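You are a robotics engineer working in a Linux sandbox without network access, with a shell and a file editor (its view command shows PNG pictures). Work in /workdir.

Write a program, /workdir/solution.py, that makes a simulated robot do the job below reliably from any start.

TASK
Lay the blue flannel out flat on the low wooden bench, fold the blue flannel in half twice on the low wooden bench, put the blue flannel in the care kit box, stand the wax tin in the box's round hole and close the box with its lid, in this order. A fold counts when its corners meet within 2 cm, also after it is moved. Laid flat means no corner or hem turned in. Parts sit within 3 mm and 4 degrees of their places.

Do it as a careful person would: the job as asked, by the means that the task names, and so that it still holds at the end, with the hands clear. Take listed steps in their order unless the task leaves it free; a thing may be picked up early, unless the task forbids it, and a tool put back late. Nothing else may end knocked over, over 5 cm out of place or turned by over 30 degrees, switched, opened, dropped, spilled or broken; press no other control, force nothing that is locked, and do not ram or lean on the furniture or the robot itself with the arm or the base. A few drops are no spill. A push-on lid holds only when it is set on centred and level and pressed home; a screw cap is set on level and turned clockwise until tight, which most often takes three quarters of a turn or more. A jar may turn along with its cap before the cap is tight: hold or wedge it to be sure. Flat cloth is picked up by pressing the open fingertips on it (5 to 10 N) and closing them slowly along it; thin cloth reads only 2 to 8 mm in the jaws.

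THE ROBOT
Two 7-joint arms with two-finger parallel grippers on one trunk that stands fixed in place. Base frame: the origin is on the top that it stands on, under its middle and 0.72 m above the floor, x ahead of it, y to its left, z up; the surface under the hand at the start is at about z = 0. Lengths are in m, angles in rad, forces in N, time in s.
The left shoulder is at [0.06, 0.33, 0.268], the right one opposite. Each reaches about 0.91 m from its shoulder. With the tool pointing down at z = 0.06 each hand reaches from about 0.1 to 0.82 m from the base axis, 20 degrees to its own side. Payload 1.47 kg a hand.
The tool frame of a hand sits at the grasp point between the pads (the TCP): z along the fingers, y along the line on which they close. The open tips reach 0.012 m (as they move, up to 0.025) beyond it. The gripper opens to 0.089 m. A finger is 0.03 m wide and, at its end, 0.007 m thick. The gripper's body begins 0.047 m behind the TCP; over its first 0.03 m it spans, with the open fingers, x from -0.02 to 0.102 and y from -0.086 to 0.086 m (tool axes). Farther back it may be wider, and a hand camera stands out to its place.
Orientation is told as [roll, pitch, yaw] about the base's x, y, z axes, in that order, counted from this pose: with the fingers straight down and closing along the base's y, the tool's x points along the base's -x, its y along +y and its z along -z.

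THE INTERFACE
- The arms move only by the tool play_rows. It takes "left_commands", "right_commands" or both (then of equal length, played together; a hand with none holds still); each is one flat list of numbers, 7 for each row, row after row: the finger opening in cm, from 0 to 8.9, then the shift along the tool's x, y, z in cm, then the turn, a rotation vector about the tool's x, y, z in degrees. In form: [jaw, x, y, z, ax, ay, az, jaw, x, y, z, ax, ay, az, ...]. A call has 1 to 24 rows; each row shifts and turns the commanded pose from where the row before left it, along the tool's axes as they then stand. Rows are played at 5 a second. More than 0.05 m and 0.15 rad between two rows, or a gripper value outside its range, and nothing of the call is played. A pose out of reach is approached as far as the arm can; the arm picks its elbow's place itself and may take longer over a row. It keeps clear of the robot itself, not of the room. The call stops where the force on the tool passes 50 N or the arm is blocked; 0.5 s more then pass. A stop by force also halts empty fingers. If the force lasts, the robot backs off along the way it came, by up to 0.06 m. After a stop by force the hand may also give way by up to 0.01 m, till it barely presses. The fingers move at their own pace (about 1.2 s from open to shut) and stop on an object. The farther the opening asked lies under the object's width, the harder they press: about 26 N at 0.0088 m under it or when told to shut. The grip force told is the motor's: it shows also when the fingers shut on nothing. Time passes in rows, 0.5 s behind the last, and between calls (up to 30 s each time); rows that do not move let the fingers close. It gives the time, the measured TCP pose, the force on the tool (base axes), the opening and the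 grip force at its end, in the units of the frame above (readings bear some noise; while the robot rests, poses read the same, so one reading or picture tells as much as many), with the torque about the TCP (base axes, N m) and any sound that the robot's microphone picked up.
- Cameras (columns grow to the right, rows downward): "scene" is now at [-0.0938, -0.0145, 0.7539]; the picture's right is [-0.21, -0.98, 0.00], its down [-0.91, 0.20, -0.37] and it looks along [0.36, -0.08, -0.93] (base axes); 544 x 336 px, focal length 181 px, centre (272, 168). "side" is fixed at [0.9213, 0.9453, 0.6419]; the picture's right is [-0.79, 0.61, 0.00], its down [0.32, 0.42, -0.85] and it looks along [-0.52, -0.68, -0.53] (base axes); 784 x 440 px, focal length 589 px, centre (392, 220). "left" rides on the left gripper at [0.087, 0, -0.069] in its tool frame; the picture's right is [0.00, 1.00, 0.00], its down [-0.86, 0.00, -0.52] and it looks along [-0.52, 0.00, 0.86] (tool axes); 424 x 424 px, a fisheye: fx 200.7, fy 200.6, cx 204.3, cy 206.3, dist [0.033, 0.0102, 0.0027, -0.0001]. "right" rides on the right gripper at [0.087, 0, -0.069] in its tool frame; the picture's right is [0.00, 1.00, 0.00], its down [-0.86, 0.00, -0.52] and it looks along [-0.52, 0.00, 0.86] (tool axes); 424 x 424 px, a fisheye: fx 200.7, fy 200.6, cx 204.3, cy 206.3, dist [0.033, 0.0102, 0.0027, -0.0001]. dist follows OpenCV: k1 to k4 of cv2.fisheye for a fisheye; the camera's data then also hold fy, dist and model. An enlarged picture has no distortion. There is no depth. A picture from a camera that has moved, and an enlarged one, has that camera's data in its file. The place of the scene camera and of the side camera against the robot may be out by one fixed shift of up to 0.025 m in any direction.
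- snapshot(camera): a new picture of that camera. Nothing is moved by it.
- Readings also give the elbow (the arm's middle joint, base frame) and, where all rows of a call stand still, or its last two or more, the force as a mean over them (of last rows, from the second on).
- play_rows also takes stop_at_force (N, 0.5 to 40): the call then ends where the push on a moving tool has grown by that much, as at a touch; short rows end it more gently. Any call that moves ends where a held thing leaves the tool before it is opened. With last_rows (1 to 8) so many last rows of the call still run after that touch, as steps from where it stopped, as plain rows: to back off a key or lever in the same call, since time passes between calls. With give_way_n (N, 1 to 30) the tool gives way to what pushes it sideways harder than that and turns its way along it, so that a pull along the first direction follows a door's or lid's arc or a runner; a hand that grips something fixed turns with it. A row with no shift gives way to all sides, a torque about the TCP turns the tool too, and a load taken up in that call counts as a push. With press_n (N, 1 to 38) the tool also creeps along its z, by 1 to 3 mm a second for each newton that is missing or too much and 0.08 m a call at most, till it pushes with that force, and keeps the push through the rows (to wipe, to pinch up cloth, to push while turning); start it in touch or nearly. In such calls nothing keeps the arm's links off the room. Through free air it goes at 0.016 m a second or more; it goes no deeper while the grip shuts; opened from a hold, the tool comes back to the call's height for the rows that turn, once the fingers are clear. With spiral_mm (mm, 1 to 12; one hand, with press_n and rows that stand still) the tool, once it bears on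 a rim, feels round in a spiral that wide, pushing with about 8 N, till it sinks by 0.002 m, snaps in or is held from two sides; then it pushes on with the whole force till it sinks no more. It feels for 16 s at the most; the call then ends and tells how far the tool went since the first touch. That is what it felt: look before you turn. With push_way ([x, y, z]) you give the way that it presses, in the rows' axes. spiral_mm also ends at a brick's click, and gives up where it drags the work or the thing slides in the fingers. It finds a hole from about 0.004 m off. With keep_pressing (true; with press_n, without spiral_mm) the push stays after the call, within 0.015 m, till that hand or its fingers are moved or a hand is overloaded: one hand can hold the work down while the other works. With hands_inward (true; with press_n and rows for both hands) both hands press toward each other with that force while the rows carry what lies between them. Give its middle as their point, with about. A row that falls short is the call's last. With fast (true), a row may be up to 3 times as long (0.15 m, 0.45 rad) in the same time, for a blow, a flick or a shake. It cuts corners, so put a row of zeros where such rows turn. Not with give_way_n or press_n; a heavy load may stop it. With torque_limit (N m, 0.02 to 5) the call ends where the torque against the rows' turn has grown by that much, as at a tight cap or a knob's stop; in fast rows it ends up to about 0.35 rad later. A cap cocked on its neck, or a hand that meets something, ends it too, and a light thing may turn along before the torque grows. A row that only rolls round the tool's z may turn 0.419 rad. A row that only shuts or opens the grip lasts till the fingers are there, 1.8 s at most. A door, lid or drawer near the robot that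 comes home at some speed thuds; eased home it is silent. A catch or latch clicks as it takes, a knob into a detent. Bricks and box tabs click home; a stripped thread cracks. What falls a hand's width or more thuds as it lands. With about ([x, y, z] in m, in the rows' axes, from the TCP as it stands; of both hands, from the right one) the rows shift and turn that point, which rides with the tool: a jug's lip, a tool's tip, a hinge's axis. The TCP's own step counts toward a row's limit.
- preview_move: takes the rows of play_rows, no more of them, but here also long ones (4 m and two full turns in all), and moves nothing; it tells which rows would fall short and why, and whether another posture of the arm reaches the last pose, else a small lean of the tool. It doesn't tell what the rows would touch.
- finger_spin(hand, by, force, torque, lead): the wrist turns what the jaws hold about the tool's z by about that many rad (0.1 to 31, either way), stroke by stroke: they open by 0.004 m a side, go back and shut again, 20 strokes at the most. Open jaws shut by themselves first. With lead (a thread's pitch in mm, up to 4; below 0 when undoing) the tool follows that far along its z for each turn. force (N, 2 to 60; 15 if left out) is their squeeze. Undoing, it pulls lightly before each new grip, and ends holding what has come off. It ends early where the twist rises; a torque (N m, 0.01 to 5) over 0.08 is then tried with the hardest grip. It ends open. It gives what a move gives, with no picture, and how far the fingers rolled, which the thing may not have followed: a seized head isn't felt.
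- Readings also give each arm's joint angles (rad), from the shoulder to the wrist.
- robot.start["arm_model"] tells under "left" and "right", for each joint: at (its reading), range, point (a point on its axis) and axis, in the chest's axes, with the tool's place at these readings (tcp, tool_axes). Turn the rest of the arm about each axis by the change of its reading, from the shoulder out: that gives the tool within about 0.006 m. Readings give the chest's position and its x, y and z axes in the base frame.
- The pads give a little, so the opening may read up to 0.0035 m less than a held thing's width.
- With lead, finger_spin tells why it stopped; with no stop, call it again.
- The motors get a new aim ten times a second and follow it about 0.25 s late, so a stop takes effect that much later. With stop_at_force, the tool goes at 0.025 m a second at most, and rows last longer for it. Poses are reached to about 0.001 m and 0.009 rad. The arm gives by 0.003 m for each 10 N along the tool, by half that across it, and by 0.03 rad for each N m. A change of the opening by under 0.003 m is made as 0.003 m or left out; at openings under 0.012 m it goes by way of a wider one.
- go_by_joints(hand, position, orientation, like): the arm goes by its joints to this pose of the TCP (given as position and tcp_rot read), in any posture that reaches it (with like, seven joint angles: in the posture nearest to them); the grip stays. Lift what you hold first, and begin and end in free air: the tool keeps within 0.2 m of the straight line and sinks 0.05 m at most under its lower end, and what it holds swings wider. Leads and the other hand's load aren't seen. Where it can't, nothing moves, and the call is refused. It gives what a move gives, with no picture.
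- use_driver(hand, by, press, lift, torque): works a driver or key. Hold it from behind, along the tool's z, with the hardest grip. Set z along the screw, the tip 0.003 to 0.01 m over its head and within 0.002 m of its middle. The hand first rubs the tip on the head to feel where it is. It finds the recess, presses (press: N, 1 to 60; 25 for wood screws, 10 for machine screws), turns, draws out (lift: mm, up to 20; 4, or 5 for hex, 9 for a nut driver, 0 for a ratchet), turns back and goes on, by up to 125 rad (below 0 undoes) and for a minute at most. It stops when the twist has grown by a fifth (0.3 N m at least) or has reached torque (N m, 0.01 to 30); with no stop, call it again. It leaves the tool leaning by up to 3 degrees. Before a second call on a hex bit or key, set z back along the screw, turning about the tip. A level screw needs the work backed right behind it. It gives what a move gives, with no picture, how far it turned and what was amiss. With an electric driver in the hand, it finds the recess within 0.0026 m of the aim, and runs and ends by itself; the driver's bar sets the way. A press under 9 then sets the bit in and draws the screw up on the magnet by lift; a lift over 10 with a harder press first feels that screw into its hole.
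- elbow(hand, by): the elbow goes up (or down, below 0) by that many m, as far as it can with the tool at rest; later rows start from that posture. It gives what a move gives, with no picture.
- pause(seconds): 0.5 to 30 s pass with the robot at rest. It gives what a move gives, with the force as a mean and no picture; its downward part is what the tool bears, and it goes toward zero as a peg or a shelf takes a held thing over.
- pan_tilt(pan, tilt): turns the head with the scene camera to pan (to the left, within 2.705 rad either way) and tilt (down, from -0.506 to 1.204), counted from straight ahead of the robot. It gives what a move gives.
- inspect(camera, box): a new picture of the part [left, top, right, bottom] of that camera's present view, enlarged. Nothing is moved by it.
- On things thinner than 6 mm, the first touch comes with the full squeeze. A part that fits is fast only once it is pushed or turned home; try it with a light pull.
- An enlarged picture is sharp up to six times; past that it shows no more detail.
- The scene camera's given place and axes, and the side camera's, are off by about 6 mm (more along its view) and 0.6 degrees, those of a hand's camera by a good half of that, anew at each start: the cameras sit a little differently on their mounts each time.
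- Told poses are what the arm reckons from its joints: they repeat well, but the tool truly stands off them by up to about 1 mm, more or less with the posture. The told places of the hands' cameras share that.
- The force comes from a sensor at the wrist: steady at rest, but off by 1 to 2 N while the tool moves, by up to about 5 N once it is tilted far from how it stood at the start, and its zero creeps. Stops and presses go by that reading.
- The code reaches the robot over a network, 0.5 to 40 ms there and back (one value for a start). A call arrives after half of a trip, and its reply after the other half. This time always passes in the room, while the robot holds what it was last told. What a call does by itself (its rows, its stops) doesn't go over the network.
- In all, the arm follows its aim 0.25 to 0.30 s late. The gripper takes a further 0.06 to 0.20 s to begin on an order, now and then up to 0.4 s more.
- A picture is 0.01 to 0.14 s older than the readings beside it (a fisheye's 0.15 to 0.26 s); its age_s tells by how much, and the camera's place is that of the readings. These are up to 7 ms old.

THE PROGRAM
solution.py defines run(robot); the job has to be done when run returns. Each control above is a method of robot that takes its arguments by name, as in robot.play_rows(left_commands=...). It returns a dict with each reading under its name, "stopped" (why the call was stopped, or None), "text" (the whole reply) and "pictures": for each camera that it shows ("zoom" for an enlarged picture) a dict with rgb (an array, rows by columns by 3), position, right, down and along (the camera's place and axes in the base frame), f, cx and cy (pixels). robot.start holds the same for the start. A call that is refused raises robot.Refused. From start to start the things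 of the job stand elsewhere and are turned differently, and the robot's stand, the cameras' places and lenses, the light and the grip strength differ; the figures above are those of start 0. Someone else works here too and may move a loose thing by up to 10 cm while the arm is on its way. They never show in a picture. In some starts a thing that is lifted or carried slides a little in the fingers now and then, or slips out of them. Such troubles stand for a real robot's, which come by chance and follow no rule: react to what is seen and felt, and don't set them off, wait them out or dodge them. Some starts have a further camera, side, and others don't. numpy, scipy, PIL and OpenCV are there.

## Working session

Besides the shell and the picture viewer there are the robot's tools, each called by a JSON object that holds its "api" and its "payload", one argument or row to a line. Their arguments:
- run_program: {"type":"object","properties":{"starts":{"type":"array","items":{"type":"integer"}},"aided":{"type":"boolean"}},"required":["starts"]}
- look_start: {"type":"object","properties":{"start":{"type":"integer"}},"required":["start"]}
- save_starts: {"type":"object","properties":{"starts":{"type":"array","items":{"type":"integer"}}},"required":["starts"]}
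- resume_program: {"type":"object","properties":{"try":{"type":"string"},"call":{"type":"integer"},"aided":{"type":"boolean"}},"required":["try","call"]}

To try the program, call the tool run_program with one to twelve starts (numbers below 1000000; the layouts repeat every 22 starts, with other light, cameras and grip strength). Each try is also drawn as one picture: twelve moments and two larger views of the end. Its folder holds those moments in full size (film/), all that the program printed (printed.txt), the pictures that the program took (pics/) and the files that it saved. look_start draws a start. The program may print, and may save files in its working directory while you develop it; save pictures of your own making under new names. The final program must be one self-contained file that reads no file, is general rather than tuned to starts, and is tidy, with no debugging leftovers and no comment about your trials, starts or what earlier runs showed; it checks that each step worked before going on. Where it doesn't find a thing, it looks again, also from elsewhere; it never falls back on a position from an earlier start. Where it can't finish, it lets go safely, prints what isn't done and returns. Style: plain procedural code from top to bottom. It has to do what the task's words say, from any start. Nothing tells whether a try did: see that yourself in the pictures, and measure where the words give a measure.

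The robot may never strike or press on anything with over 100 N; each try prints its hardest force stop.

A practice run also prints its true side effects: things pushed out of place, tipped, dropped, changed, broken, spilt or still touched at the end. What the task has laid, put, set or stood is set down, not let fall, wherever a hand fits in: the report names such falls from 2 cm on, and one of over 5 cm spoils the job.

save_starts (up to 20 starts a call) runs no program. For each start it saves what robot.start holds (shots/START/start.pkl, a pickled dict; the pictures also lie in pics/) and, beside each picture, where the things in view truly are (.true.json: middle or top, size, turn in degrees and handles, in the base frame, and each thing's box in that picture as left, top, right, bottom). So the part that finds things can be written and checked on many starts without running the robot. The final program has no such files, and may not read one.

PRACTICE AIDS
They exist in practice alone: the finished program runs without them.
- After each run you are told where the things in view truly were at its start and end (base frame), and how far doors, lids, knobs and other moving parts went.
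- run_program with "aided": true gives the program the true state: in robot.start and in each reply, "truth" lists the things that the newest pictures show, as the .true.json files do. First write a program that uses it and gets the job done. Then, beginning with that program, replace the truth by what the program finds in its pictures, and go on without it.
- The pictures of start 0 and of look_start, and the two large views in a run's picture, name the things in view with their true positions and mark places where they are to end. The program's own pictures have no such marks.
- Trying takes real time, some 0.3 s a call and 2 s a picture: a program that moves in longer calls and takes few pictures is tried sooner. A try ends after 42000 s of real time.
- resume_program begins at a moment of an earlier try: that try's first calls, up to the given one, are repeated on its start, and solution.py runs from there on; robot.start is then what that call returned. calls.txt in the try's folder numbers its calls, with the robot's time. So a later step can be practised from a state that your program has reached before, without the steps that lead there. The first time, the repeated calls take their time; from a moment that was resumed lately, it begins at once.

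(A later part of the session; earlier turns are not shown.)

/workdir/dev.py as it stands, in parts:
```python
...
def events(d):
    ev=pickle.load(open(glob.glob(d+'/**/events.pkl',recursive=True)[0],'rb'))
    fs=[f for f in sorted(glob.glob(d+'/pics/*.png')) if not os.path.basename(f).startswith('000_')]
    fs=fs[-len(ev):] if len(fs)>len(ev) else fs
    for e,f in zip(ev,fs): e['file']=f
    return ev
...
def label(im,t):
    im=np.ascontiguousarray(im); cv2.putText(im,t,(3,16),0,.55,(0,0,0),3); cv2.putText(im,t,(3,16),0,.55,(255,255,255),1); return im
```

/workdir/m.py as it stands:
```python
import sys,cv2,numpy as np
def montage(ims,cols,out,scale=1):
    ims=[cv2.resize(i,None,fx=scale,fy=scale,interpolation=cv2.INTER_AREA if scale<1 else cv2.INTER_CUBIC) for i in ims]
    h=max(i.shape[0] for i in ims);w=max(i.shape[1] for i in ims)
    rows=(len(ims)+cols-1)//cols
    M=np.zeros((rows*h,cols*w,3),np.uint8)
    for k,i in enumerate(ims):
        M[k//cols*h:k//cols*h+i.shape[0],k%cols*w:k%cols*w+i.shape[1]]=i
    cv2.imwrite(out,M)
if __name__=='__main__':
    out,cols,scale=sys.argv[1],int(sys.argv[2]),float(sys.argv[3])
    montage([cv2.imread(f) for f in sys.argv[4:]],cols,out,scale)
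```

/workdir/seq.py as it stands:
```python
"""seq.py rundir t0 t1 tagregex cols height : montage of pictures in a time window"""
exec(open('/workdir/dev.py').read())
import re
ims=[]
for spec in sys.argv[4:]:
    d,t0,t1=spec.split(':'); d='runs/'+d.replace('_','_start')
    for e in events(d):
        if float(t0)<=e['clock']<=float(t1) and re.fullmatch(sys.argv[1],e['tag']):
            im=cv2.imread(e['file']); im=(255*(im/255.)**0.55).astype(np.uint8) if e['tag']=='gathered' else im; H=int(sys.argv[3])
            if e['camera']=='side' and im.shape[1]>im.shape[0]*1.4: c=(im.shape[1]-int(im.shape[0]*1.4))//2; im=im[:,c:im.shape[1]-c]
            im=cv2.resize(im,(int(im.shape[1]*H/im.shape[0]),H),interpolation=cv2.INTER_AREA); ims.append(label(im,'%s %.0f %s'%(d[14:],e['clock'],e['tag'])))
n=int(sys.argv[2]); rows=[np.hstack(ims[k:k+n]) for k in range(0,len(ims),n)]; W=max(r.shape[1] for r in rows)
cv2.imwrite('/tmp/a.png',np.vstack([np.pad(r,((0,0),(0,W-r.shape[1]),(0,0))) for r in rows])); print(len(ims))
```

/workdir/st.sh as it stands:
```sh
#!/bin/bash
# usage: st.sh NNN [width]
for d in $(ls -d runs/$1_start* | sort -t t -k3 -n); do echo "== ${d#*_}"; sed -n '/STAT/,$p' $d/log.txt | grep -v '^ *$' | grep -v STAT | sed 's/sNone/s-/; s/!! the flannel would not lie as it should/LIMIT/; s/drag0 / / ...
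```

View /tmp/a.png

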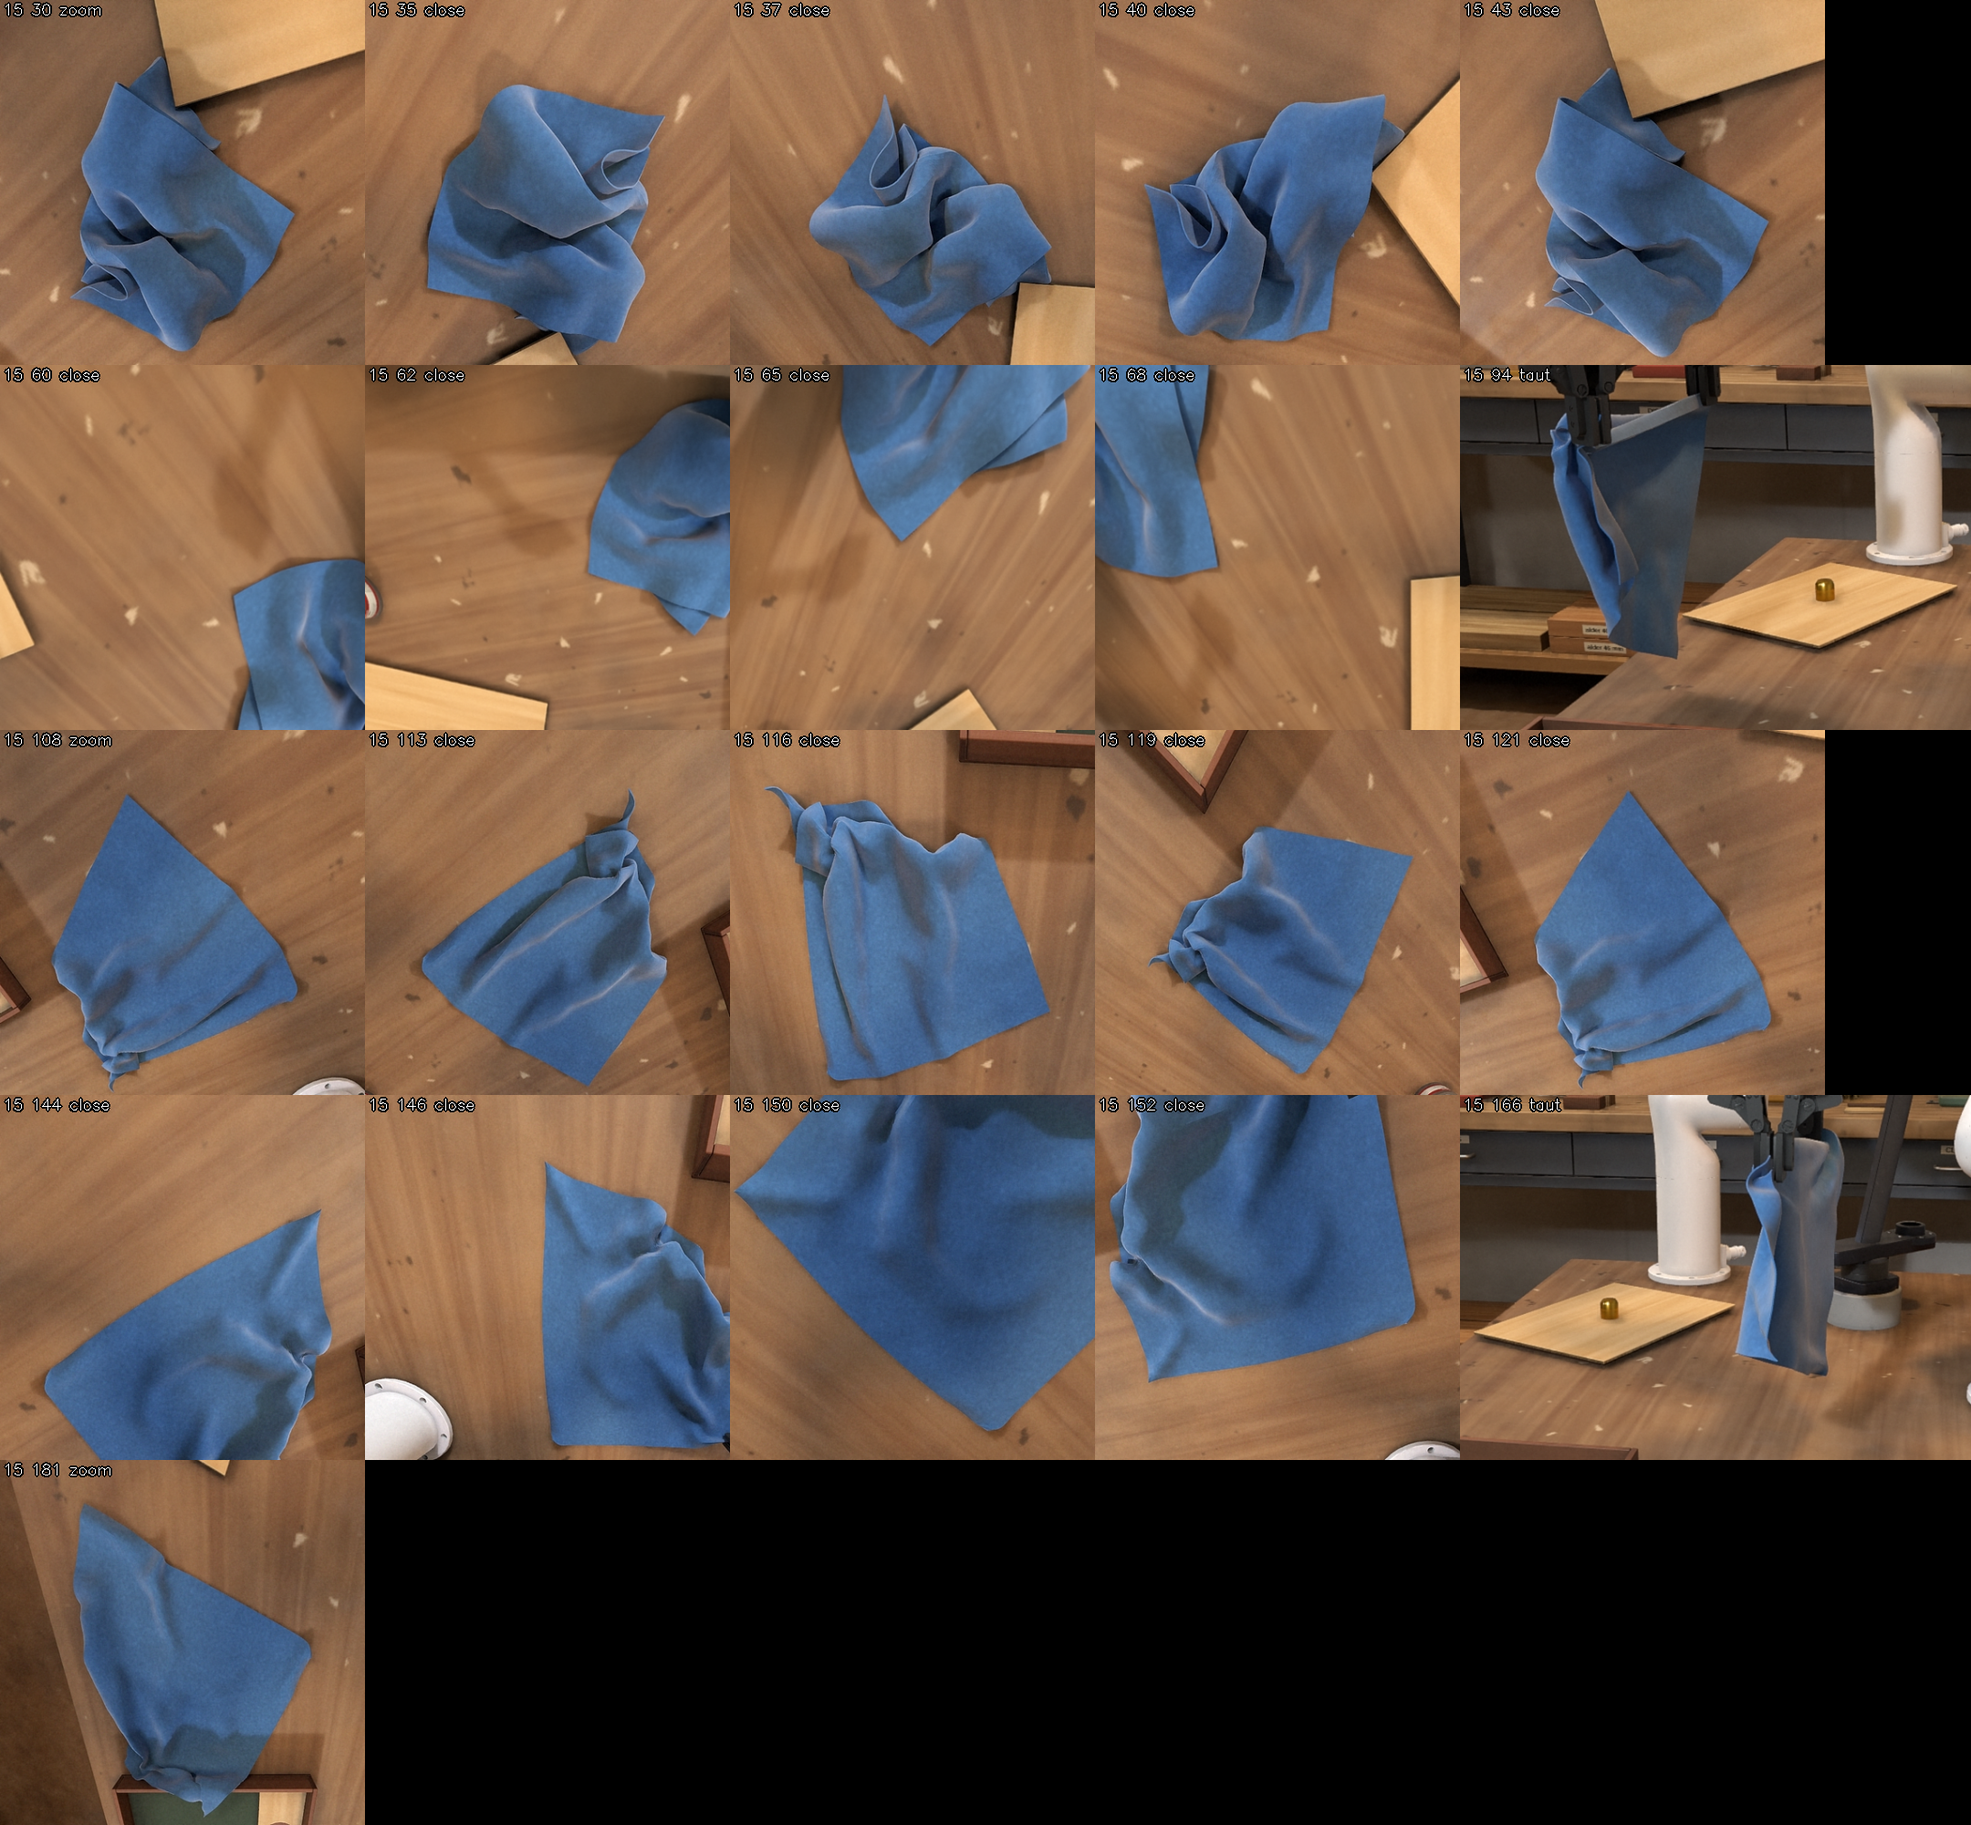

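```bash
cd /workdir; ls runs | cut -d_ -f1 | uniq -c | tr '\n' ' '; for r in 028 029 030 031 032 033 034 035 036 037; do echo "#### $r"; ./st.sh $r 200 2>/dev/null | grep -E -A3 ' s1 ' | cut -c1-200; done
```

```text
      1 003       4 004       1 005      12 006      12 007      12 008       1 009       1 010       1 011       1 012       1 013       1 014       1 015       1 016       1 017       1 018       1 019       1 020       1 021       1 022       1 023       1 024       1 025       1 026       1 027      12 028      12 029       1 030       1 031      12 032      12 033       1 034       1 035       1 036      12 037      12 038 #### 028
 173s s1 a0.53 [ 5 28] o0.51 z15: tip0.55 l3.2/r3.8 l3.2/r3.8 
 217s s- a0.31 [61] o0.30 z24: shake l8.3 
 251s s- a0.19 [96] o0.19 z35: (lx rx*)drag233 r7.0 (l2 rx*) l6.1 slip (lx* rx) r3.2 span285 
 389s s- a0.40 [16 57] o0.39 z29: shake l2.6 LIMIT @414
--
 170s s1 a0.53 [7 8] o0.52 z12: tip0.44 !! stopped in row 2 (right hand): the held thing left the tool;  
 221s s- a0.43 [ 7 13] o0.42 z38: shake l2.6 
 250s s- a0.33 [70 82] o0.33 z31: (lx* rx)drag112 l3.5 (lx* r3) r0.0 (lx* rx) r5.8 span220 
 355s s- a0.33 [35 72] o0.32 z31: shake l4.5 
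--
 186s s1 a0.52 [8 8] o0.52 z10: tip0.44 !! stopped in row 1 (left hand): the held thing left the tool;  
 234s s- a0.43 [7 8] o0.43 z38: shake l5.5 
 265s s- a0.41 [43 49] o0.40 z30: (lx* rx)drag134 l3.2 (lx* rx) r2.9 span238 
 345s s- a0.69 [ 95 214 226 285] o0.66 z42: (l0* r3) l2.9 r3.2 span275 LIMIT @407
--
 225s s1 a0.52 [ 6 13] o0.52 z12: way)[0] for sign in (1, -1))
                                     ~~~~~^~~~~~~~~~~
TypeError: unsupported operand type(s) for *: 'int' and 'NoneType'
 @225
--
 335s s1 a0.51 [ 9 10] o0.51 z14: tip0.44 l4.5/r4.5 l4.5/r4.5 !! the flannel is nowhere to be seen LIMIT @428
 l0.0 !! the fingers missed l52.0 !! stopped in row 14 (left hand): the held thing left the tool;  l50.5 touch9.6 spiral0.2 top36.2 tin off3.5 @520
 lid z11.5 t0.6 l24.0 held x0.7 z1.4 a0.4 s0.94 touch0.7 lid z48.7 t0.6 top47.3 @568
== start7
--
 280s s1 a0.52 [12 21] o0.51 z15: tip0.55 l10.9/r4.3 l11.2/r4.3 
 313s s- a0.30 [65] o0.29 z26: shake l3.3 
 342s s- a0.31 [21 69] o0.30 z39: (l0* rx)drag145 l2.6 (lx* rx) r7.3 span285 LIMIT @419
 l51.5 touch9.3 spiral1.3 top36.5 tin off2.4 @469
--
 207s s1 a0.52 [4 4] o0.52 z12: tip0.55 !! stopped in row 1 (right hand): the held thing left the tool;  
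 258s s- a0.43 [4 8] o0.43 z34: shake l2.4 
 286s s- a0.45 [53 88] o0.45 z33: (lx rx*)drag77 r3.2 (lx rx*) l2.7 span238 
 365s s- a0.74 [150 174 232 261] o0.73 z28: (l2* r1) l2.7 r2.4 span280 LIMIT @422
--
 166s s1 a0.52 [ 5 10] o0.52 z11: tip0.44 !! the hands have no room to fold 
 182s s1 a0.52 [ 5 10] o0.52 z11: tip0.44 !! the hands have no room to fold 
 199s s1 a0.52 [ 5 10] o0.52 z11: tip0.44 !! the hands have no room to fold 
 217s s1 a0.52 [ 5 10] o0.52 z11: shake l0.0 !! the fingers caught nothing 
 256s s1 a0.51 [3 9] o0.51 z11: (l2* r0) l2.7 r2.7 span280 
 326s s- a0.97 [277 283 294 296] o0.97 z16: hem278 
 346s s- a1.00 [290 291 295 298] o0.99 z10: hem288 
 366s s0 a1.00 [288 296 296 296] o0.99 z7: tip0.35 l2.7/r2.7 l2.7/r2.7 
 403s s1 a0.52 [ 3 10] o0.52 z11: tip0.44 !! the hands have no room to fold LIMIT @413
 l52.0 touch9.4 spiral2.4 top35.8 tin off5.5 l52.0 touch10.9 spiral1.4 top35.9 tin off2.1 @508
 lid z12.2 t0.7 l24.0 held x1.8 z2.2 a-0.2 s0.94 touch-0.7 lid z49.2 t0.2 top46.7 @557
#### 029
 214s s1 a0.52 [ 7 16] o0.51 z11: way4 turn-22 tip0.55 tq0.08/-0.10 tq-0.05/0.08 sym123,-120,-126,112 l11.2/r9.6 l11.2 r9.9 l11.2/r9.9 LIMIT
== start1
 31s s- a0.30 [102 116] o0.29 z60: (l2* r3)drag32 l2.9 r2.9 span264 
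 102s s- a0.90 [234 247 283 286] o0.89 z10: hem263 
--
 224s s1 a0.52 [ 4 15] o0.52 z14: way-3 turn-38 tip0.55 tq-0.15/0.09 tq-0.05/-0.04 sym124,-119,-125,121 l9.9/r9.3 l9.9 r5.5 l9.3/r3.5 LIMIT
== start5
 27s s- a0.28 [ 76 111] o0.28 z54: (l2* r3)drag33 l2.9 r2.9 span264 
 100s s- a0.97 [274 286 288 291] o0.97 z15: hem273 
--
 186s s1 a0.52 [7 8] o0.51 z10: way-6 turn-45 tip0.55 tq-0.10/0.05 tq-0.02/-0.01 sym122,-122,-125,118 l10.7/r6.5 l9.5 l2.7/r4.7 
 226s s- a0.31 [81] o0.30 z30: (l3* r0)drag101 l3.2 (lx* r0) r6.7 span238 LIMIT
== start7
 30s s- a0.28 [ 73 106] o0.28 z55: (l2* r3)drag30 l3.3 r5.9 span258 
#### 030
#### 031
#### 032
 193s s1 a0.52 [1 2] o0.52 z9: hem l open80 way-2 turn-38 tip0.55 tq-0.31/0.14 tq-0.18/0.06 l78.7/r69.1 sym150,-141,-141,149 !! the fingers got a poor bite 
 242s s1 a0.50 [2 2] o0.50 z14: hem l open50 way-1 turn-38 tip0.55 tq-0.01/0.16 tq-0.07/0.14 l9.9/r3.8 sym124,-131,-126,123 !! the fingers got a poor bite 
 282s s1 a0.50 [3 5] o0.50 z14: hem l open65 way-0 turn-38 tip0.55 tq-0.14/0.15 tq-0.05/0.13 l6.4/r9.0 sym115,-120,-116,112 !! the fingers got a poor bite 
 330s s- a0.50 [3 6] o0.50 z17: (lx* rx) l2.9 r3.5 span264 LIMIT @391
 l51.2 held x-0.7 z-13.0 s1.10/1.02 touch-0.1 top36.5 tin off0.7 @465
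 @465
#### 033
 205s s1 a0.52 [ 8 46] o0.51 z23: hem l way4 turn-22 tip0.55 
   g1 l2.9/r3.5 sym127,-126,-131,132 
   g3 r3.5 l2.6 sym126,-130,-132,131 
   g0 l3.5/r2.9 sym124,-127,-130,132 
--
 224s s1 a0.52 [ 9 12] o0.52 z10: hem l 
   g4 r3.5 l3.5 sym87,-178,-180,68 u45 
   g5 r4.5 l11.2 sym167,-91,-92,154 u-45 
   g6 l2.9/r2.6 sym46,-238,-242,13 u90 
--
 189s s1 a0.52 [ 5 11] o0.51 z14: hem l way-1 turn-38 tip0.55 
   g3 r3.2 l3.5 sym139,-137,-136,128 l2.8/r3.2 
 250s s- a0.34 [110] o0.32 z30: (lx* r0)drag57 l3.5 (lx* rx) r2.8 span238 LIMIT
== start3
--
 247s s1 a0.52 [10 12] o0.49 z15: hem l 
   g3 r4.0 l2.9 sym101,-191,-175,85 u45 
   g4 r3.6 l10.8 sym180,-107,-79,171 u-45 
   g5 r10.8 l2.9 sym221,-69,-39,211 u-90 LIMIT
--
 172s s1 a0.52 [6 8] o0.52 z11: hem l way8 turn-30 tip0.55 
   g0 l2.3/r4.3 sym143,-129,-135,133 
   g3 r4.1 l3.2 sym139,-131,-133,130 
   g1 l2.9/r4.1 sym139,-131,-132,131 
--
 171s s1 a0.51 [ 6 13] o0.51 z8: hem l 
   g2 l11.5/r4.5 sym88,-172,-179,75 u45 
   g3 r11.5 l4.8 sym180,-97,-92,169 u-45 
   g4 r3.8 l4.5 sym205,-56,-45,194 u-90 
--
 218s s1 a0.51 [8 9] o0.51 z12: hem l way-8 turn-45 tip0.55 
   g1 l6.0/r4.5 sym133,-132,-135,123 l4.0/r4.0 
 258s s2 a0.27 [13] o0.27 z23: l5.3 l4.5 l4.5 
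 288s s2 a0.25 [15] o0.26 z27: @290
--
 184s s1 a0.53 [7 9] o0.52 z11: hem l 
   g1 l4.0/r2.6 sym94,-172,-178,82 u45 
   g2 l11.6/r9.9 sym183,-75,-80,173 u-45 
   g3 r5.0 l2.3 sym70,-213,-218,32 u90 
--
 173s s1 a0.51 [ 7 10] o0.51 z10: hem l 
   g0 l2.3/r4.9 sym99,-171,-175,83 u45 
   g1 l5.2/r3.5 sym187,-70,-74,176 u-45 
   g2 l11.3/r0.0 sym226,-28,-26,215 u-90 
#### 034
#### 035
#### 036
#### 037
 178s s1 a0.52 [6 8] o0.51 z12: hem l way5 turn-22 tip0.55 
   g60 l11.2/r2.9 sym126,-130,-133,117 
   g70 l10.9/r9.9 sym118,-119,-123,109 
   g80 l10.9/r11.5 sym113,-115,-119,104 !! the fingers got a poor bite 
--
 191s s1 a0.52 [3 4] o0.52 z7: hem l way0 turn-38 tip0.55 
   g70 l10.2/r12.2 sym113,-122,-124,111 
   g80 l10.9/r12.2 sym111,-120,-120,106 
   g60 l11.2/r4.5 sym122,-127,-128,117 !! the fingers got a poor bite 
--
 332s s1 a0.51 [ 4 13] o0.52 z12: (l2* r0) l3.5 r2.9 span275 LIMIT
== start2
 32s s- a0.28 [ 89 100] o0.28 z64: (l2 r3*) r1.8 
 74s s- a0.29 [ 72 103] o0.29 z55: (l2* r3)drag38 l2.8 r7.7 slip (lx* r1) r2.4 span238 
--
 324s s1 a0.51 [25 34] o0.49 z19: hem l way-4 turn-45 tip0.55 
   g60 l10.8/r10.0 sym126,-102,-133,105 
   g70 l4.0/r4.8 sym118,-96,-125,95 l4.0/r4.3 
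 376s s- a0.29 [40] o0.28 z23: (l2* rx)drag198 l1.9 (lx* rx) r3.2 span275 LIMIT
--
 168s s1 a0.52 [3 4] o0.51 z10: hem l way12 turn-22 tip0.55 
   g70 l4.9/r6.7 sym124,-115,-117,116 l4.3/r6.7 
 214s s2 a0.27 [28] o0.27 z28: l10.7 l10.4 l8.7 
 241s s2 a0.26 [21] o0.26 z34: @243
--
 221s s1 a0.51 [4 7] o0.51 z9: hem l way15 turn-22 tip0.55 
   g80 l4.8/r4.8 sym106,-117,-113,105 l4.8/r4.5 
 257s s2 a0.27 [19] o0.27 z25: l3.5 l3.5 l3.5 
 285s s2 a0.27 [25] o0.27 z34: @287
--
 220s s1 a0.53 [3 7] o0.52 z10: hem l way13 turn-22 tip0.55 
   g70 l4.0/r4.3 sym117,-127,-132,106 l4.0/r4.0 
 254s s2 a0.28 [20] o0.27 z21: l4.0 l3.6 l3.6 
 281s s- a0.28 [38] o0.28 z25: shake l2.0 
--
 204s s1 a0.51 [ 7 24] o0.51 z15: hem l way15 turn-22 tip0.55 
   g80 l10.8/r6.8 sym113,-116,-119,95 
   g60 l10.4/r6.0 sym125,-125,-127,107 
   g70 l12.4/r12.4 sym122,-118,-121,102 !! the fingers got a poor bite 
--
 309s s1 a0.51 [4 6] o0.51 z14: hem l way7 turn-22 tip0.55 
   g70 l4.8/r4.4 sym123,-116,-119,115 l4.8/r4.0 
 352s s2 a0.28 [26] o0.27 z16: l4.0 l4.0 l4.0 
 381s s2 a0.26 [16] o0.26 z29: @382
--
 210s s1 a0.51 [ 5 11] o0.51 z15: hem l way12 turn-15 tip0.55 
   g80 l7.5/r10.5 sym106,-120,-122,99 
   g60 l11.5/r4.0 sym123,-133,-135,113 
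   g70 l4.0/r11.5 sym116,-126,-130,103 l4.0/r11.5 
```

```bash
cd /workdir; grep -n -B2 -A40 'def take_double' src_033/clothact.py | head -90; cat src_033/e7.py | head -30; cat src/l4.py src/l5.py
```

```text
382-
383-
384:def take_double(grips, hem_hand):
385-    """Gathers both layers; a bite that is too thin holds only one, and one that is too thick is wedged and won't hold."""
386-    for n in V["order"]:
387-        opening = gather_double(grips, hem_hand, n)
388-        if 0.0034 < width(hem_hand) < 0.0068 and width(other(hem_hand)) > 0.003:
389-            return
390-        let_go(HANDS, opening, 7)
391-    raise Trouble("the fingers got a poor bite")
392-
393-
394-def fold_first(view):
395-    corners = corners_of(view)
396-    mids = (corners + np.roll(corners, -1, 0)) / 2
397-    k = max(range(4), key=lambda k: pair_room(mids[k], mids[k - 2]))
398-    along = unit(mids[k] - mids[k - 2])
399-    grips = {hand: pose(mid - sign * 0.012 * along, 0.007, angle_of(along), 0.045) for hand, mid, sign in zip(HANDS, (mids[k], mids[k - 2]), (1, -1))}
400-    fold(grips, take_single, 0.0015, 0.35, before_second, [])
401-
402-
403-def edge_toward(view, out, shift=0):
404-    """The middle of the side of the folded flannel that faces about this way, on its very edge, and the side's normal."""
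405-    corners = corners_of(view)
406-    sides = np.roll(corners, -1, 0) - corners
407-    k = cross(out, sides / side_lengths(corners)[:, None]).argmax()
408-    mid, out = corners[k] + sides[k] / 2 + shift, -left_of(unit(sides[k]))
409-    d = view["outline"] - mid
410-    near = (np.abs(cross(out, d)) < 0.02) & (np.abs(d @ out) < 0.04)
411-    return mid + out * np.median(d[near] @ out), out
412-
413-
414-def fold_second(view):
415-    crease, hem = (edge_toward(view, sign * AT["creases"][0])[0] for sign in (1, -1))
416-    middle, across = (crease + hem) / 2, unit(hem - crease)
417-    hem_hand = "left" if second_room(middle, across) > second_room(middle, -across) else "right"
418-    ends = {hem_hand: hem, other(hem_hand): crease}
419-    STAT.append("hem %s" % hem_hand[0])
420-    if V["lab"]:
421-        return lab_gathers(view, hem_hand, across)
422-    fold(side_by_side(ends, unit(ends["left"] - ends["right"])), lambda grips: take_double(grips, hem_hand), 0.0034, 0.55, before_box, AT["creases"][:1])
423-
424-

ORDER = XORDER

def run(robot):
    ROBOT.update(robot.start, robot=robot)
    k = int(np.argmin(np.linalg.norm(np.array(ORDER) - robot.start["left_position"], axis=1)))
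    V.update({"inset": 0.013, "inside": 0.032, "limit": 310, "go on": 0, "tries": 4, "hemward": (0.5, 1)[k // 2 % 2], "start": (0.016, 0.024)[k // 4 % 2],
              "lab": k % 2, "n": k * 3, "order": ((1, 3, 0, 4), (3, 1, 4, 0), (0, 3, 1, 5))[k // 2 % 3]})
    V.update(XVAR)
    log(k, V); print("k", k)
    failed = False
    for part in (survey, pack_flannel, lambda: persist(place_tin, "tin"), lambda: failed or persist(place_lid, "lid")):
        try:
            part()
        except Trouble as e:
            note_trouble(e); free_hands(); failed = True; V["tries"] = 2
            if part is pack_flannel and not V.get("go on"): break
        except Exception:
            log(traceback.format_exc()); STAT.append(traceback.format_exc()[-150:])
            free_hands(); break
        STAT.append("@%.0f\n" % ROBOT["clock"])
    travel({})
    log("STAT", *STAT)
    print("real", round(time.time() - T0))

def scoop_track(grip, inward):
    jaws = list(np.arange(grip[6], 0.0125, -0.005)) + [0.0, 0.0]
    shut = [0.0] + [grip[6] - max(jaw, 0.007) for jaw in jaws[:-1]]
    return [changed(grip, xy=grip[:2] + inward * by / 2, jaw=jaw) for jaw, by in zip(jaws, shut)]


def fold_scooped(view):
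    crease, hem = (edge_toward(view, sign * AT["creases"][0])[0] for sign in (1, -1))
    middle, across = (crease + hem) / 2, unit(hem - crease)
    hem_hand = "left" if second_room(middle, across) > second_room(middle, -across) else "right"
    ends = {hem_hand: hem, other(hem_hand): crease}
    outs = {hem_hand: across, other(hem_hand): -across}
    grips = side_by_side(ends, unit(ends["left"] - ends["right"]))
    thick, tip, hang = 0.0034, 0.55, (SIDE - 0.045) / 2
    landing = ((hang + 0.08, hang + 0.029, 0), (hang - 0.01, hang - 0.015, 0.3 * tip), (0.025, 0.019 + thick, tip), (0, 0.008 + thick, tip))
    middle, way, turn = landing_place(grips, landing, before_box)
    pivot, crease, paths = (grips["left"][:2] + grips["right"][:2]) / 2, middle + CREASE * way, {}
    scoopers = HANDS if V["both"] else [hem_hand]
    for hand, grip in grips.items():
        out = outs[hand]
        if hand in scoopers:
            point = ends[hand] - V["s0"] * spun(way, -turn)
            grip = pose(ends[hand] - (V["inside"] - 0.002) * out, 0.012, angle_of(out) + np.pi / 2, 0, V["lean"] * out)
            first = pose(point - (V["inside"] - 0.012) / 2 * out, 0.01, angle_of(out) + np.pi / 2, V["inside"] + 0.012, 0.05 * out)
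            tips = V["pitch"]
        else:
            first, tips = grip, [t for _, _, t in landing]
        down = [tipped(changed(carried(grip, pivot, crease - behind * way, turn), z=z, jaw=0), way, t) for (behind, z, _), t in zip(landing, tips)]
        top = changed(grip, z=down[0][2], jaw=0)
        paths[hand] = np.array([first, top, carried(top, pivot, (pivot + crease - landing[0][0] * way) / 2, turn / 2)] + down)
    check_paths = {hand: np.vstack([changed(path[0], toward=0.45 * outs[hand]) if V["both"] and hand != hem_hand else path[0], path[1:]]) for hand, path in paths.items()}
    chosen = best_turns(check_paths)
    if chosen is None:
        raise Trouble("the hands have no room to fold")
    paths = {hand: turned(paths[hand], chosen[hand][0, 3] - paths[hand][0, 3]) for hand in HANDS}
    log("fold paths", paths, way_gap(chosen["left"], chosen["right"]))
    STAT.append("way%.0f turn%.0f" % (np.degrees(angle_of(way)), np.degrees(turn)))
    first, second = other(hem_hand), hem_hand
    if V["both"]:
        travel({first: changed(paths[first][0], z=0.1), second: changed(paths[second][0], z=0.1, xy=paths[second][0][:2] + 0.07 * across)})
        scoop(first, paths[first][0], across)
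        must(move({first: changed(measured(first), z=0.004, toward=-0.45 * across)}))
        scoop(second, paths[second][0], -across)
    else:
        travel({hand: changed(path[0], z=0.1) for hand, path in paths.items()})
        for hand in (first, second) if V["crease first"] else (second, first):
            scoop(hand, paths[hand][0], -across) if hand == second else gather({hand: paths[hand][0]})
    note_gather({hand: path[0] for hand, path in paths.items()}, hem_hand)
    spy("fold pinched", np.r_[pivot, 0.02], 0.15)
    AT["flannel"], AT["creases"] = middle, [spun(AT["creases"][0], turn), way]
    must(move({hand: path[1:4] for hand, path in paths.items()}, step=0.025, rest=2))
    note_bite(paths)
    TAG[0] = "gathered"; picture(hem_hand, (110, 150, 310, 350))
    spy("fold top", np.mean([path[3][:3] for path in paths.values()], 0) - [0, 0, 0.08], 0.18)
    must(move({hand: path[4:] for hand, path in paths.items()}, step=0.02))
    spy("fold landed", np.r_[middle, 0.01], 0.15)
    leave = {}
    for hand in HANDS:
        toward, ahead = (spun(outs[hand], turn), V["inside"] + 0.005) if hand in scoopers else (way, 0.035)
        p = changed(measured(hand), jaw=0.016)
        closing = tool_axes(p)[:, 1]
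        p[:3] -= 0.004 * closing * np.sign(closing[:2] @ toward)
        away = changed(p, xy=p[:2] + ahead * toward, z=p[2] + 0.004, jaw=0.03)
        leave[hand] = [p, away, leaned(hand, changed(away, z=0.1, toward=(0, 0)))]
    must(move({hand: path[0] for hand, path in leave.items()}, rest=2))
    must(move({hand: path[1:] for hand, path in leave.items()}, step=[0.008, 0.03]))
    spy("fold left", np.r_[middle, 0.01], 0.15)


def run(robot):
    restore(robot)
    V.update({"both": 0, "crease first": 1, "s0": 0.02, "inside": 0.03, "lean": 0.1, "pitch": (0, 0, 0, 0), "box": 0})
    V.update(XVAR)
    try:
        view = see_flannel(0.33)
        fold_scooped(view)
        if type(robot).__name__ == "Mock": robot.cloth = rectangle(AT["flannel"], angle_of(AT["creases"][0]), (0.148, 0.148))
        view = see_flannel(0.26); cloth_stat(folds_shown(view), view)
        if V["box"]:
            into_box(view)
            view = see_flannel(0.26); cloth_stat(folds_shown(view), view)
    except Trouble as e:
        note_trouble(e); free_hands()
    log("STAT", *STAT)
    print(*STAT, "real", round(time.time() - T0))

def fold_necked(view):
    crease, hem = (edge_toward(view, sign * AT["creases"][0], V["u"] * left_of(AT["creases"][0]))[0] for sign in (1, -1))
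    middle, across = (crease + hem) / 2, unit(hem - crease)
    hem_hand = "left" if second_room(middle, across) > second_room(middle, -across) else "right"
    ends = {hem_hand: hem, other(hem_hand): crease}
    grips = side_by_side(ends, unit(ends["left"] - ends["right"]))
    lean = V["lean"]
    grips[other(hem_hand)][6] = V["crease"]
    flat = changed(grips[hem_hand], xy=hem + (0.015 - V["over"]) * across, z=0.008, jaw=V["open"], toward=V["lean0"] * across)
    grips[hem_hand] = changed(flat, xy=hem + (0.015 * np.cos(lean) - V["depth"]) * across, z=0.0025 + 0.015 * np.sin(lean), toward=lean * across)
    thick, tip, hang = 0.0034, V["tip"], (SIDE - V["open"]) / 2
    landing = ((hang + 0.08, hang + 0.029, 0), (hang - 0.01, hang - 0.015, 0.3 * tip), (0.025, 0.019 + thick, tip), (0, 0.008 + thick, tip))
    middle, way, turn = landing_place(grips, landing, before_box)
    pivot, crease, paths = (grips["left"][:2] + grips["right"][:2]) / 2, middle + (CREASE - (V["open"] - 0.045) / 2) * way, {}
    for hand, grip in grips.items():
        higher = (0.015 * np.sin(lean) - 0.0037) * (hand == hem_hand)
        down = [tipped(changed(carried(grip, pivot, crease - behind * way, turn), z=z + higher, jaw=0), way, t) for behind, z, t in landing]
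        top = changed(grip, z=down[0][2], jaw=0)
        paths[hand] = np.array([flat if hand == hem_hand else grip, grip, top, carried(top, pivot, (pivot + crease - landing[0][0] * way) / 2, turn / 2)] + down)
    paths = best_turns(paths)
    if paths is None:
        raise Trouble("the hands have no room to fold")
    log("fold paths", paths, way_gap(paths["left"], paths["right"]))
    STAT.append("way%.0f turn%.0f" % (np.degrees(angle_of(way)), np.degrees(turn)))
    travel({hand: changed(path[0], z=0.1) for hand, path in paths.items()})
    grips = {hand: path[0] for hand, path in paths.items()}
    come_down({hand: with_opening(grip, grip[6]) for hand, grip in grips.items()})
    level = levelled(grips)
    rows = round(V["open"] / 0.01)
    squeeze({hand: [with_opening(grip, jaw) for jaw in (*np.linspace(grip[6], 0.013, rows), 0)] for hand, grip in level.items()}, 7)
    note_gather(grips, hem_hand)
    if width(hem_hand) > 0.0075:
        spy("fold ridge", np.r_[hem, 0.02], 0.1)
        neck = changed(paths[hem_hand][1], jaw=V["gap"])
        must(move({hem_hand: [changed(measured(hem_hand), z=0.005), changed(measured(hem_hand), z=0.006, jaw=V["gap"]), neck]}, turn=0.1))
        must(move({hem_hand: changed(neck, jaw=0)}, rest=2))
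        for _ in range(2):
            if ROBOT[hem_hand + "_grasp_force"] < 15:
                call("pause", seconds=0.6)
        note_bite(HANDS)
        note_gather(grips, hem_hand)
    else:
        paths[hem_hand] = np.array([changed(tipped(p, -spun(across, t), lean), z=p[2] - (0.015 * np.sin(lean) - 0.001)) for p, t in zip(paths[hem_hand], (0, 0, 0, turn / 2, turn, turn, turn, turn))])
        log(paths[hem_hand])
    spy("fold pinched", np.r_[hem, 0.02], 0.1)
    AT["flannel"], AT["creases"] = middle, [spun(AT["creases"][0], turn), way]
    must(move({hand: path[2:5] for hand, path in paths.items()}, step=0.025, rest=2))
    note_bite(paths)
    TAG[0] = "gathered"; picture(hem_hand, (110, 150, 310, 350))
    spy("fold top", np.mean([path[4][:3] for path in paths.values()], 0) - [0, 0, 0.06], 0.18)
    must(move({hand: path[5:] for hand, path in paths.items()}, step=0.02))
    spy("fold landed", np.r_[middle, 0.01], 0.15)
    leave_crease(HANDS, way, V["open"] / 2 + 0.013, 0.006, 0.036)
    spy("fold left", np.r_[middle, 0.01], 0.15)


def run(robot):
    restore(robot)
    V.update({"open": 0.07, "crease": 0.065, "gap": 0.018, "over": 0.012, "depth": 0.008, "lean": 0.35, "lean0": 0.0, "tip": 0.55, "u": 0, "box": 0, "inside": 0.032})
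    V.update(XVAR)
    try:
        view = see_flannel(0.33)
        fold_necked(view)
        if type(robot).__name__ == "Mock": robot.cloth = rectangle(AT["flannel"], angle_of(AT["creases"][0]), (0.148, 0.148))
        view = see_flannel(0.26); cloth_stat(folds_shown(view), view)
        if V["box"]:
            into_box(view)
            view = see_flannel(0.26); cloth_stat(folds_shown(view), view)
    except Trouble as e:
        note_trouble(e); free_hands()
    log("STAT", *STAT)
    print(*STAT, "real", round(time.time() - T0))
```

```bash
cd /workdir; cat folderr.py; python3 folderr.py 038; python3 seq.py 'gathered|fold pinched|fold top' 7 280 038_4:221:290 038_12:212:260 038_13:198:260 038_18:193:240 038_19:223:270 038_21:429:490
```

```text
# signed errors of first folds: folderr.py 028
exec(open('/workdir/dev.py').read())
import re,ast
for d in sorted(glob.glob(f'runs/{sys.argv[1]}_start*'),key=lambda d:int(d.split('start')[1])):
    flat=None
    for l in open(d+'/log.txt'):
        m=re.search(r'seen (\w+) true (\[\[.*\]\])',l)
        if not m: continue
        oc=np.array(ast.literal_eval(m[2]))
        if flat is not None:
            pairs=min(([(0,1),(3,2)],[(0,3),(1,2)]),key=lambda ps:sum(np.linalg.norm(oc[a]-oc[b]) for a,b in ps))
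            if max(np.linalg.norm(oc[a]-oc[b]) for a,b in pairs)<.05:
                if sum(oc[a,2]-oc[b,2] for a,b in pairs)<0: pairs=[(b,a) for a,b in pairs]
                along=unit(oc[pairs[0][0],:2]-oc[pairs[1][0],:2]); n=left_of(along)
                ev=[e for e in events(d) if abs(e['clock']-float(l[1:7]))<.3 and etruth(e,'blue flannel')]
                c=np.array(etruth(ev[-1],'blue flannel')['centre'][:2]); n*=np.sign(n@(oc[:,:2].mean(0)-c))
                print(d[9:],l[1:7],'top beyond bottom',[round(1000*(oc[a,:2]-oc[b,:2])@n) for a,b in pairs],'outward',[round(s*1000*(oc[a,:2]-oc[b,:2])@along) for s,(a,b) in zip((1,-1),pairs)],'z',[(int(oc[a,2]*1000),int(oc[b,2]*1000)) for a,b in pairs],'flat z',(flat[:,2]*1000).astype(int))
        flat=oc if m[1]=='0' else None
start4  219.7 top beyond bottom [2, 5] outward [2, -2] z [(2, 1), (1, 1)] flat z [1 2 1 1]
start12  210.6 top beyond bottom [1, 3] outward [0, 2] z [(2, 1), (2, 1)] flat z [2 2 1 1]
start13  196.9 top beyond bottom [1, 6] outward [-2, 0] z [(1, 1), (4, 1)] flat z [1 2 3 1]
start14  220.7 top beyond bottom [-1, 4] outward [1, -3] z [(2, 1), (2, 1)] flat z [1 2 1 1]
start17  192.2 top beyond bottom [0, 0] outward [-5, 4] z [(16, 1), (3, 1)] flat z [ 3  2  1 12]
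start18  192.4 top beyond bottom [0, 4] outward [-5, 0] z [(4, 1), (3, 1)] flat z [8 2 1 2]
start19  222.0 top beyond bottom [-3, 5] outward [-7, 0] z [(13, 1), (1, 1)] flat z [ 1  1  1 12]
start20  417.9 top beyond bottom [1, 7] outward [-3, -5] z [(2, 1), (5, 1)] flat z [ 1  1  1 10]
start21  213.8 top beyond bottom [-30, 0] outward [18, -16] z [(1, 1), (1, 1)] flat z [4 1 1 1]
start21  428.0 top beyond bottom [3, 4] outward [1, 1] z [(2, 1), (1, 1)] flat z [3 1 1 1]
21
```

View /tmp/a.png

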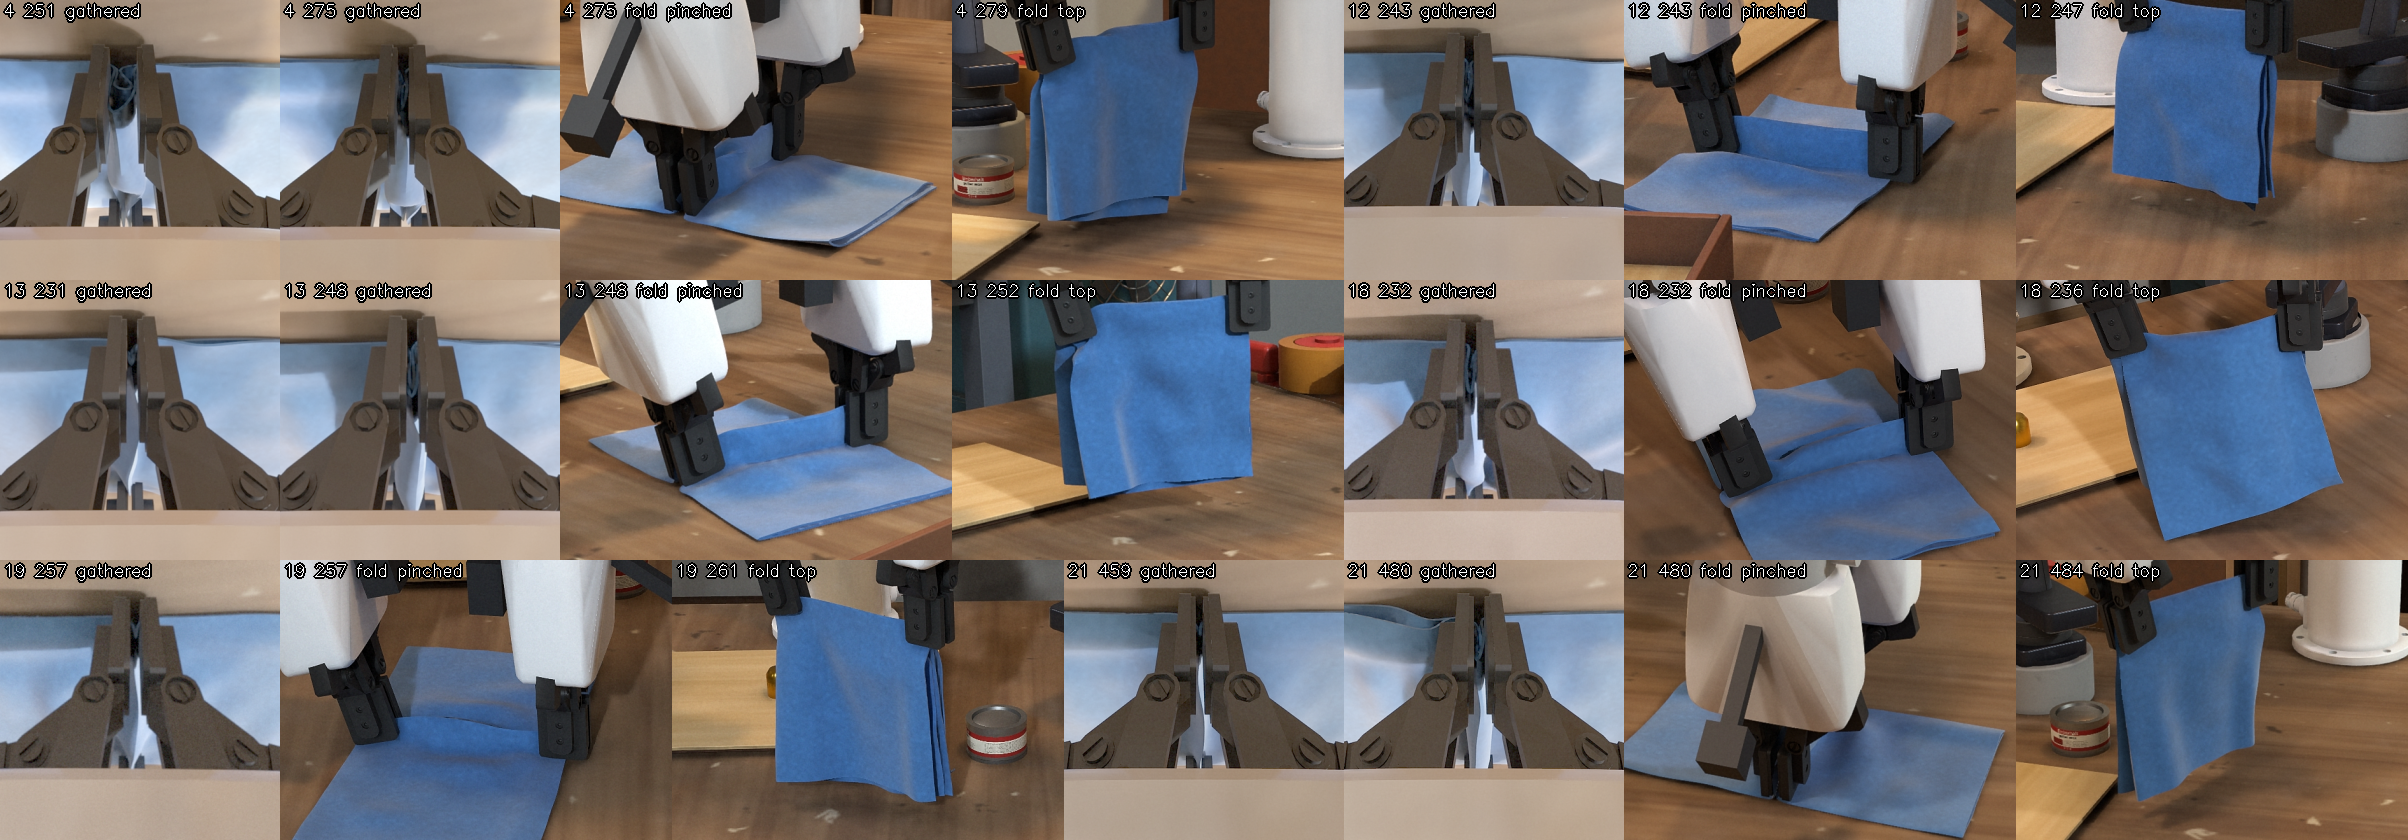

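```bash
cd /workdir; cat > /tmp/j.py <<'EOF'
exec(open('/workdir/dev.py').read())
ims=[]
for spec in sys.argv[1:]:
    d,t0,t1=spec.split(':'); d='runs/'+d.replace('_','_start')
    for e in events(d):
        if float(t0)<=e['clock']<=float(t1) and e['tag']=='gathered':
            im=cv2.imread(e['file']); h,w=im.shape[:2]
            im=im[int(.14*h):int(.52*h),int(.33*w):int(.55*w)]
            im=cv2.resize(im,None,fx=3,fy=3,interpolation=cv2.INTER_CUBIC).astype(float)
            im=np.clip(255*(im/110.)**0.6,0,255).astype(np.uint8)
            ims.append(label(im,'%s %.0f'%(d[14:],e['clock'])))
print(h,w)
n=7; rows=[np.hstack(ims[k:k+n]) for k in range(0,len(ims),n)]; W=max(r.shape[1] for r in rows)
cv2.imwrite('/tmp/a.png',np.vstack([np.pad(r,((0,0),(0,W-r.shape[1]),(0,0))) for r in rows]))
EOF
python3 /tmp/j.py 038_4:221:290 038_14:222:300 038_12:212:260 038_13:198:260 038_18:193:240 038_19:223:270 038_21:429:490 038_20:420:460 037_4:170:214 037_10:310:350
```

```text
424 424
```

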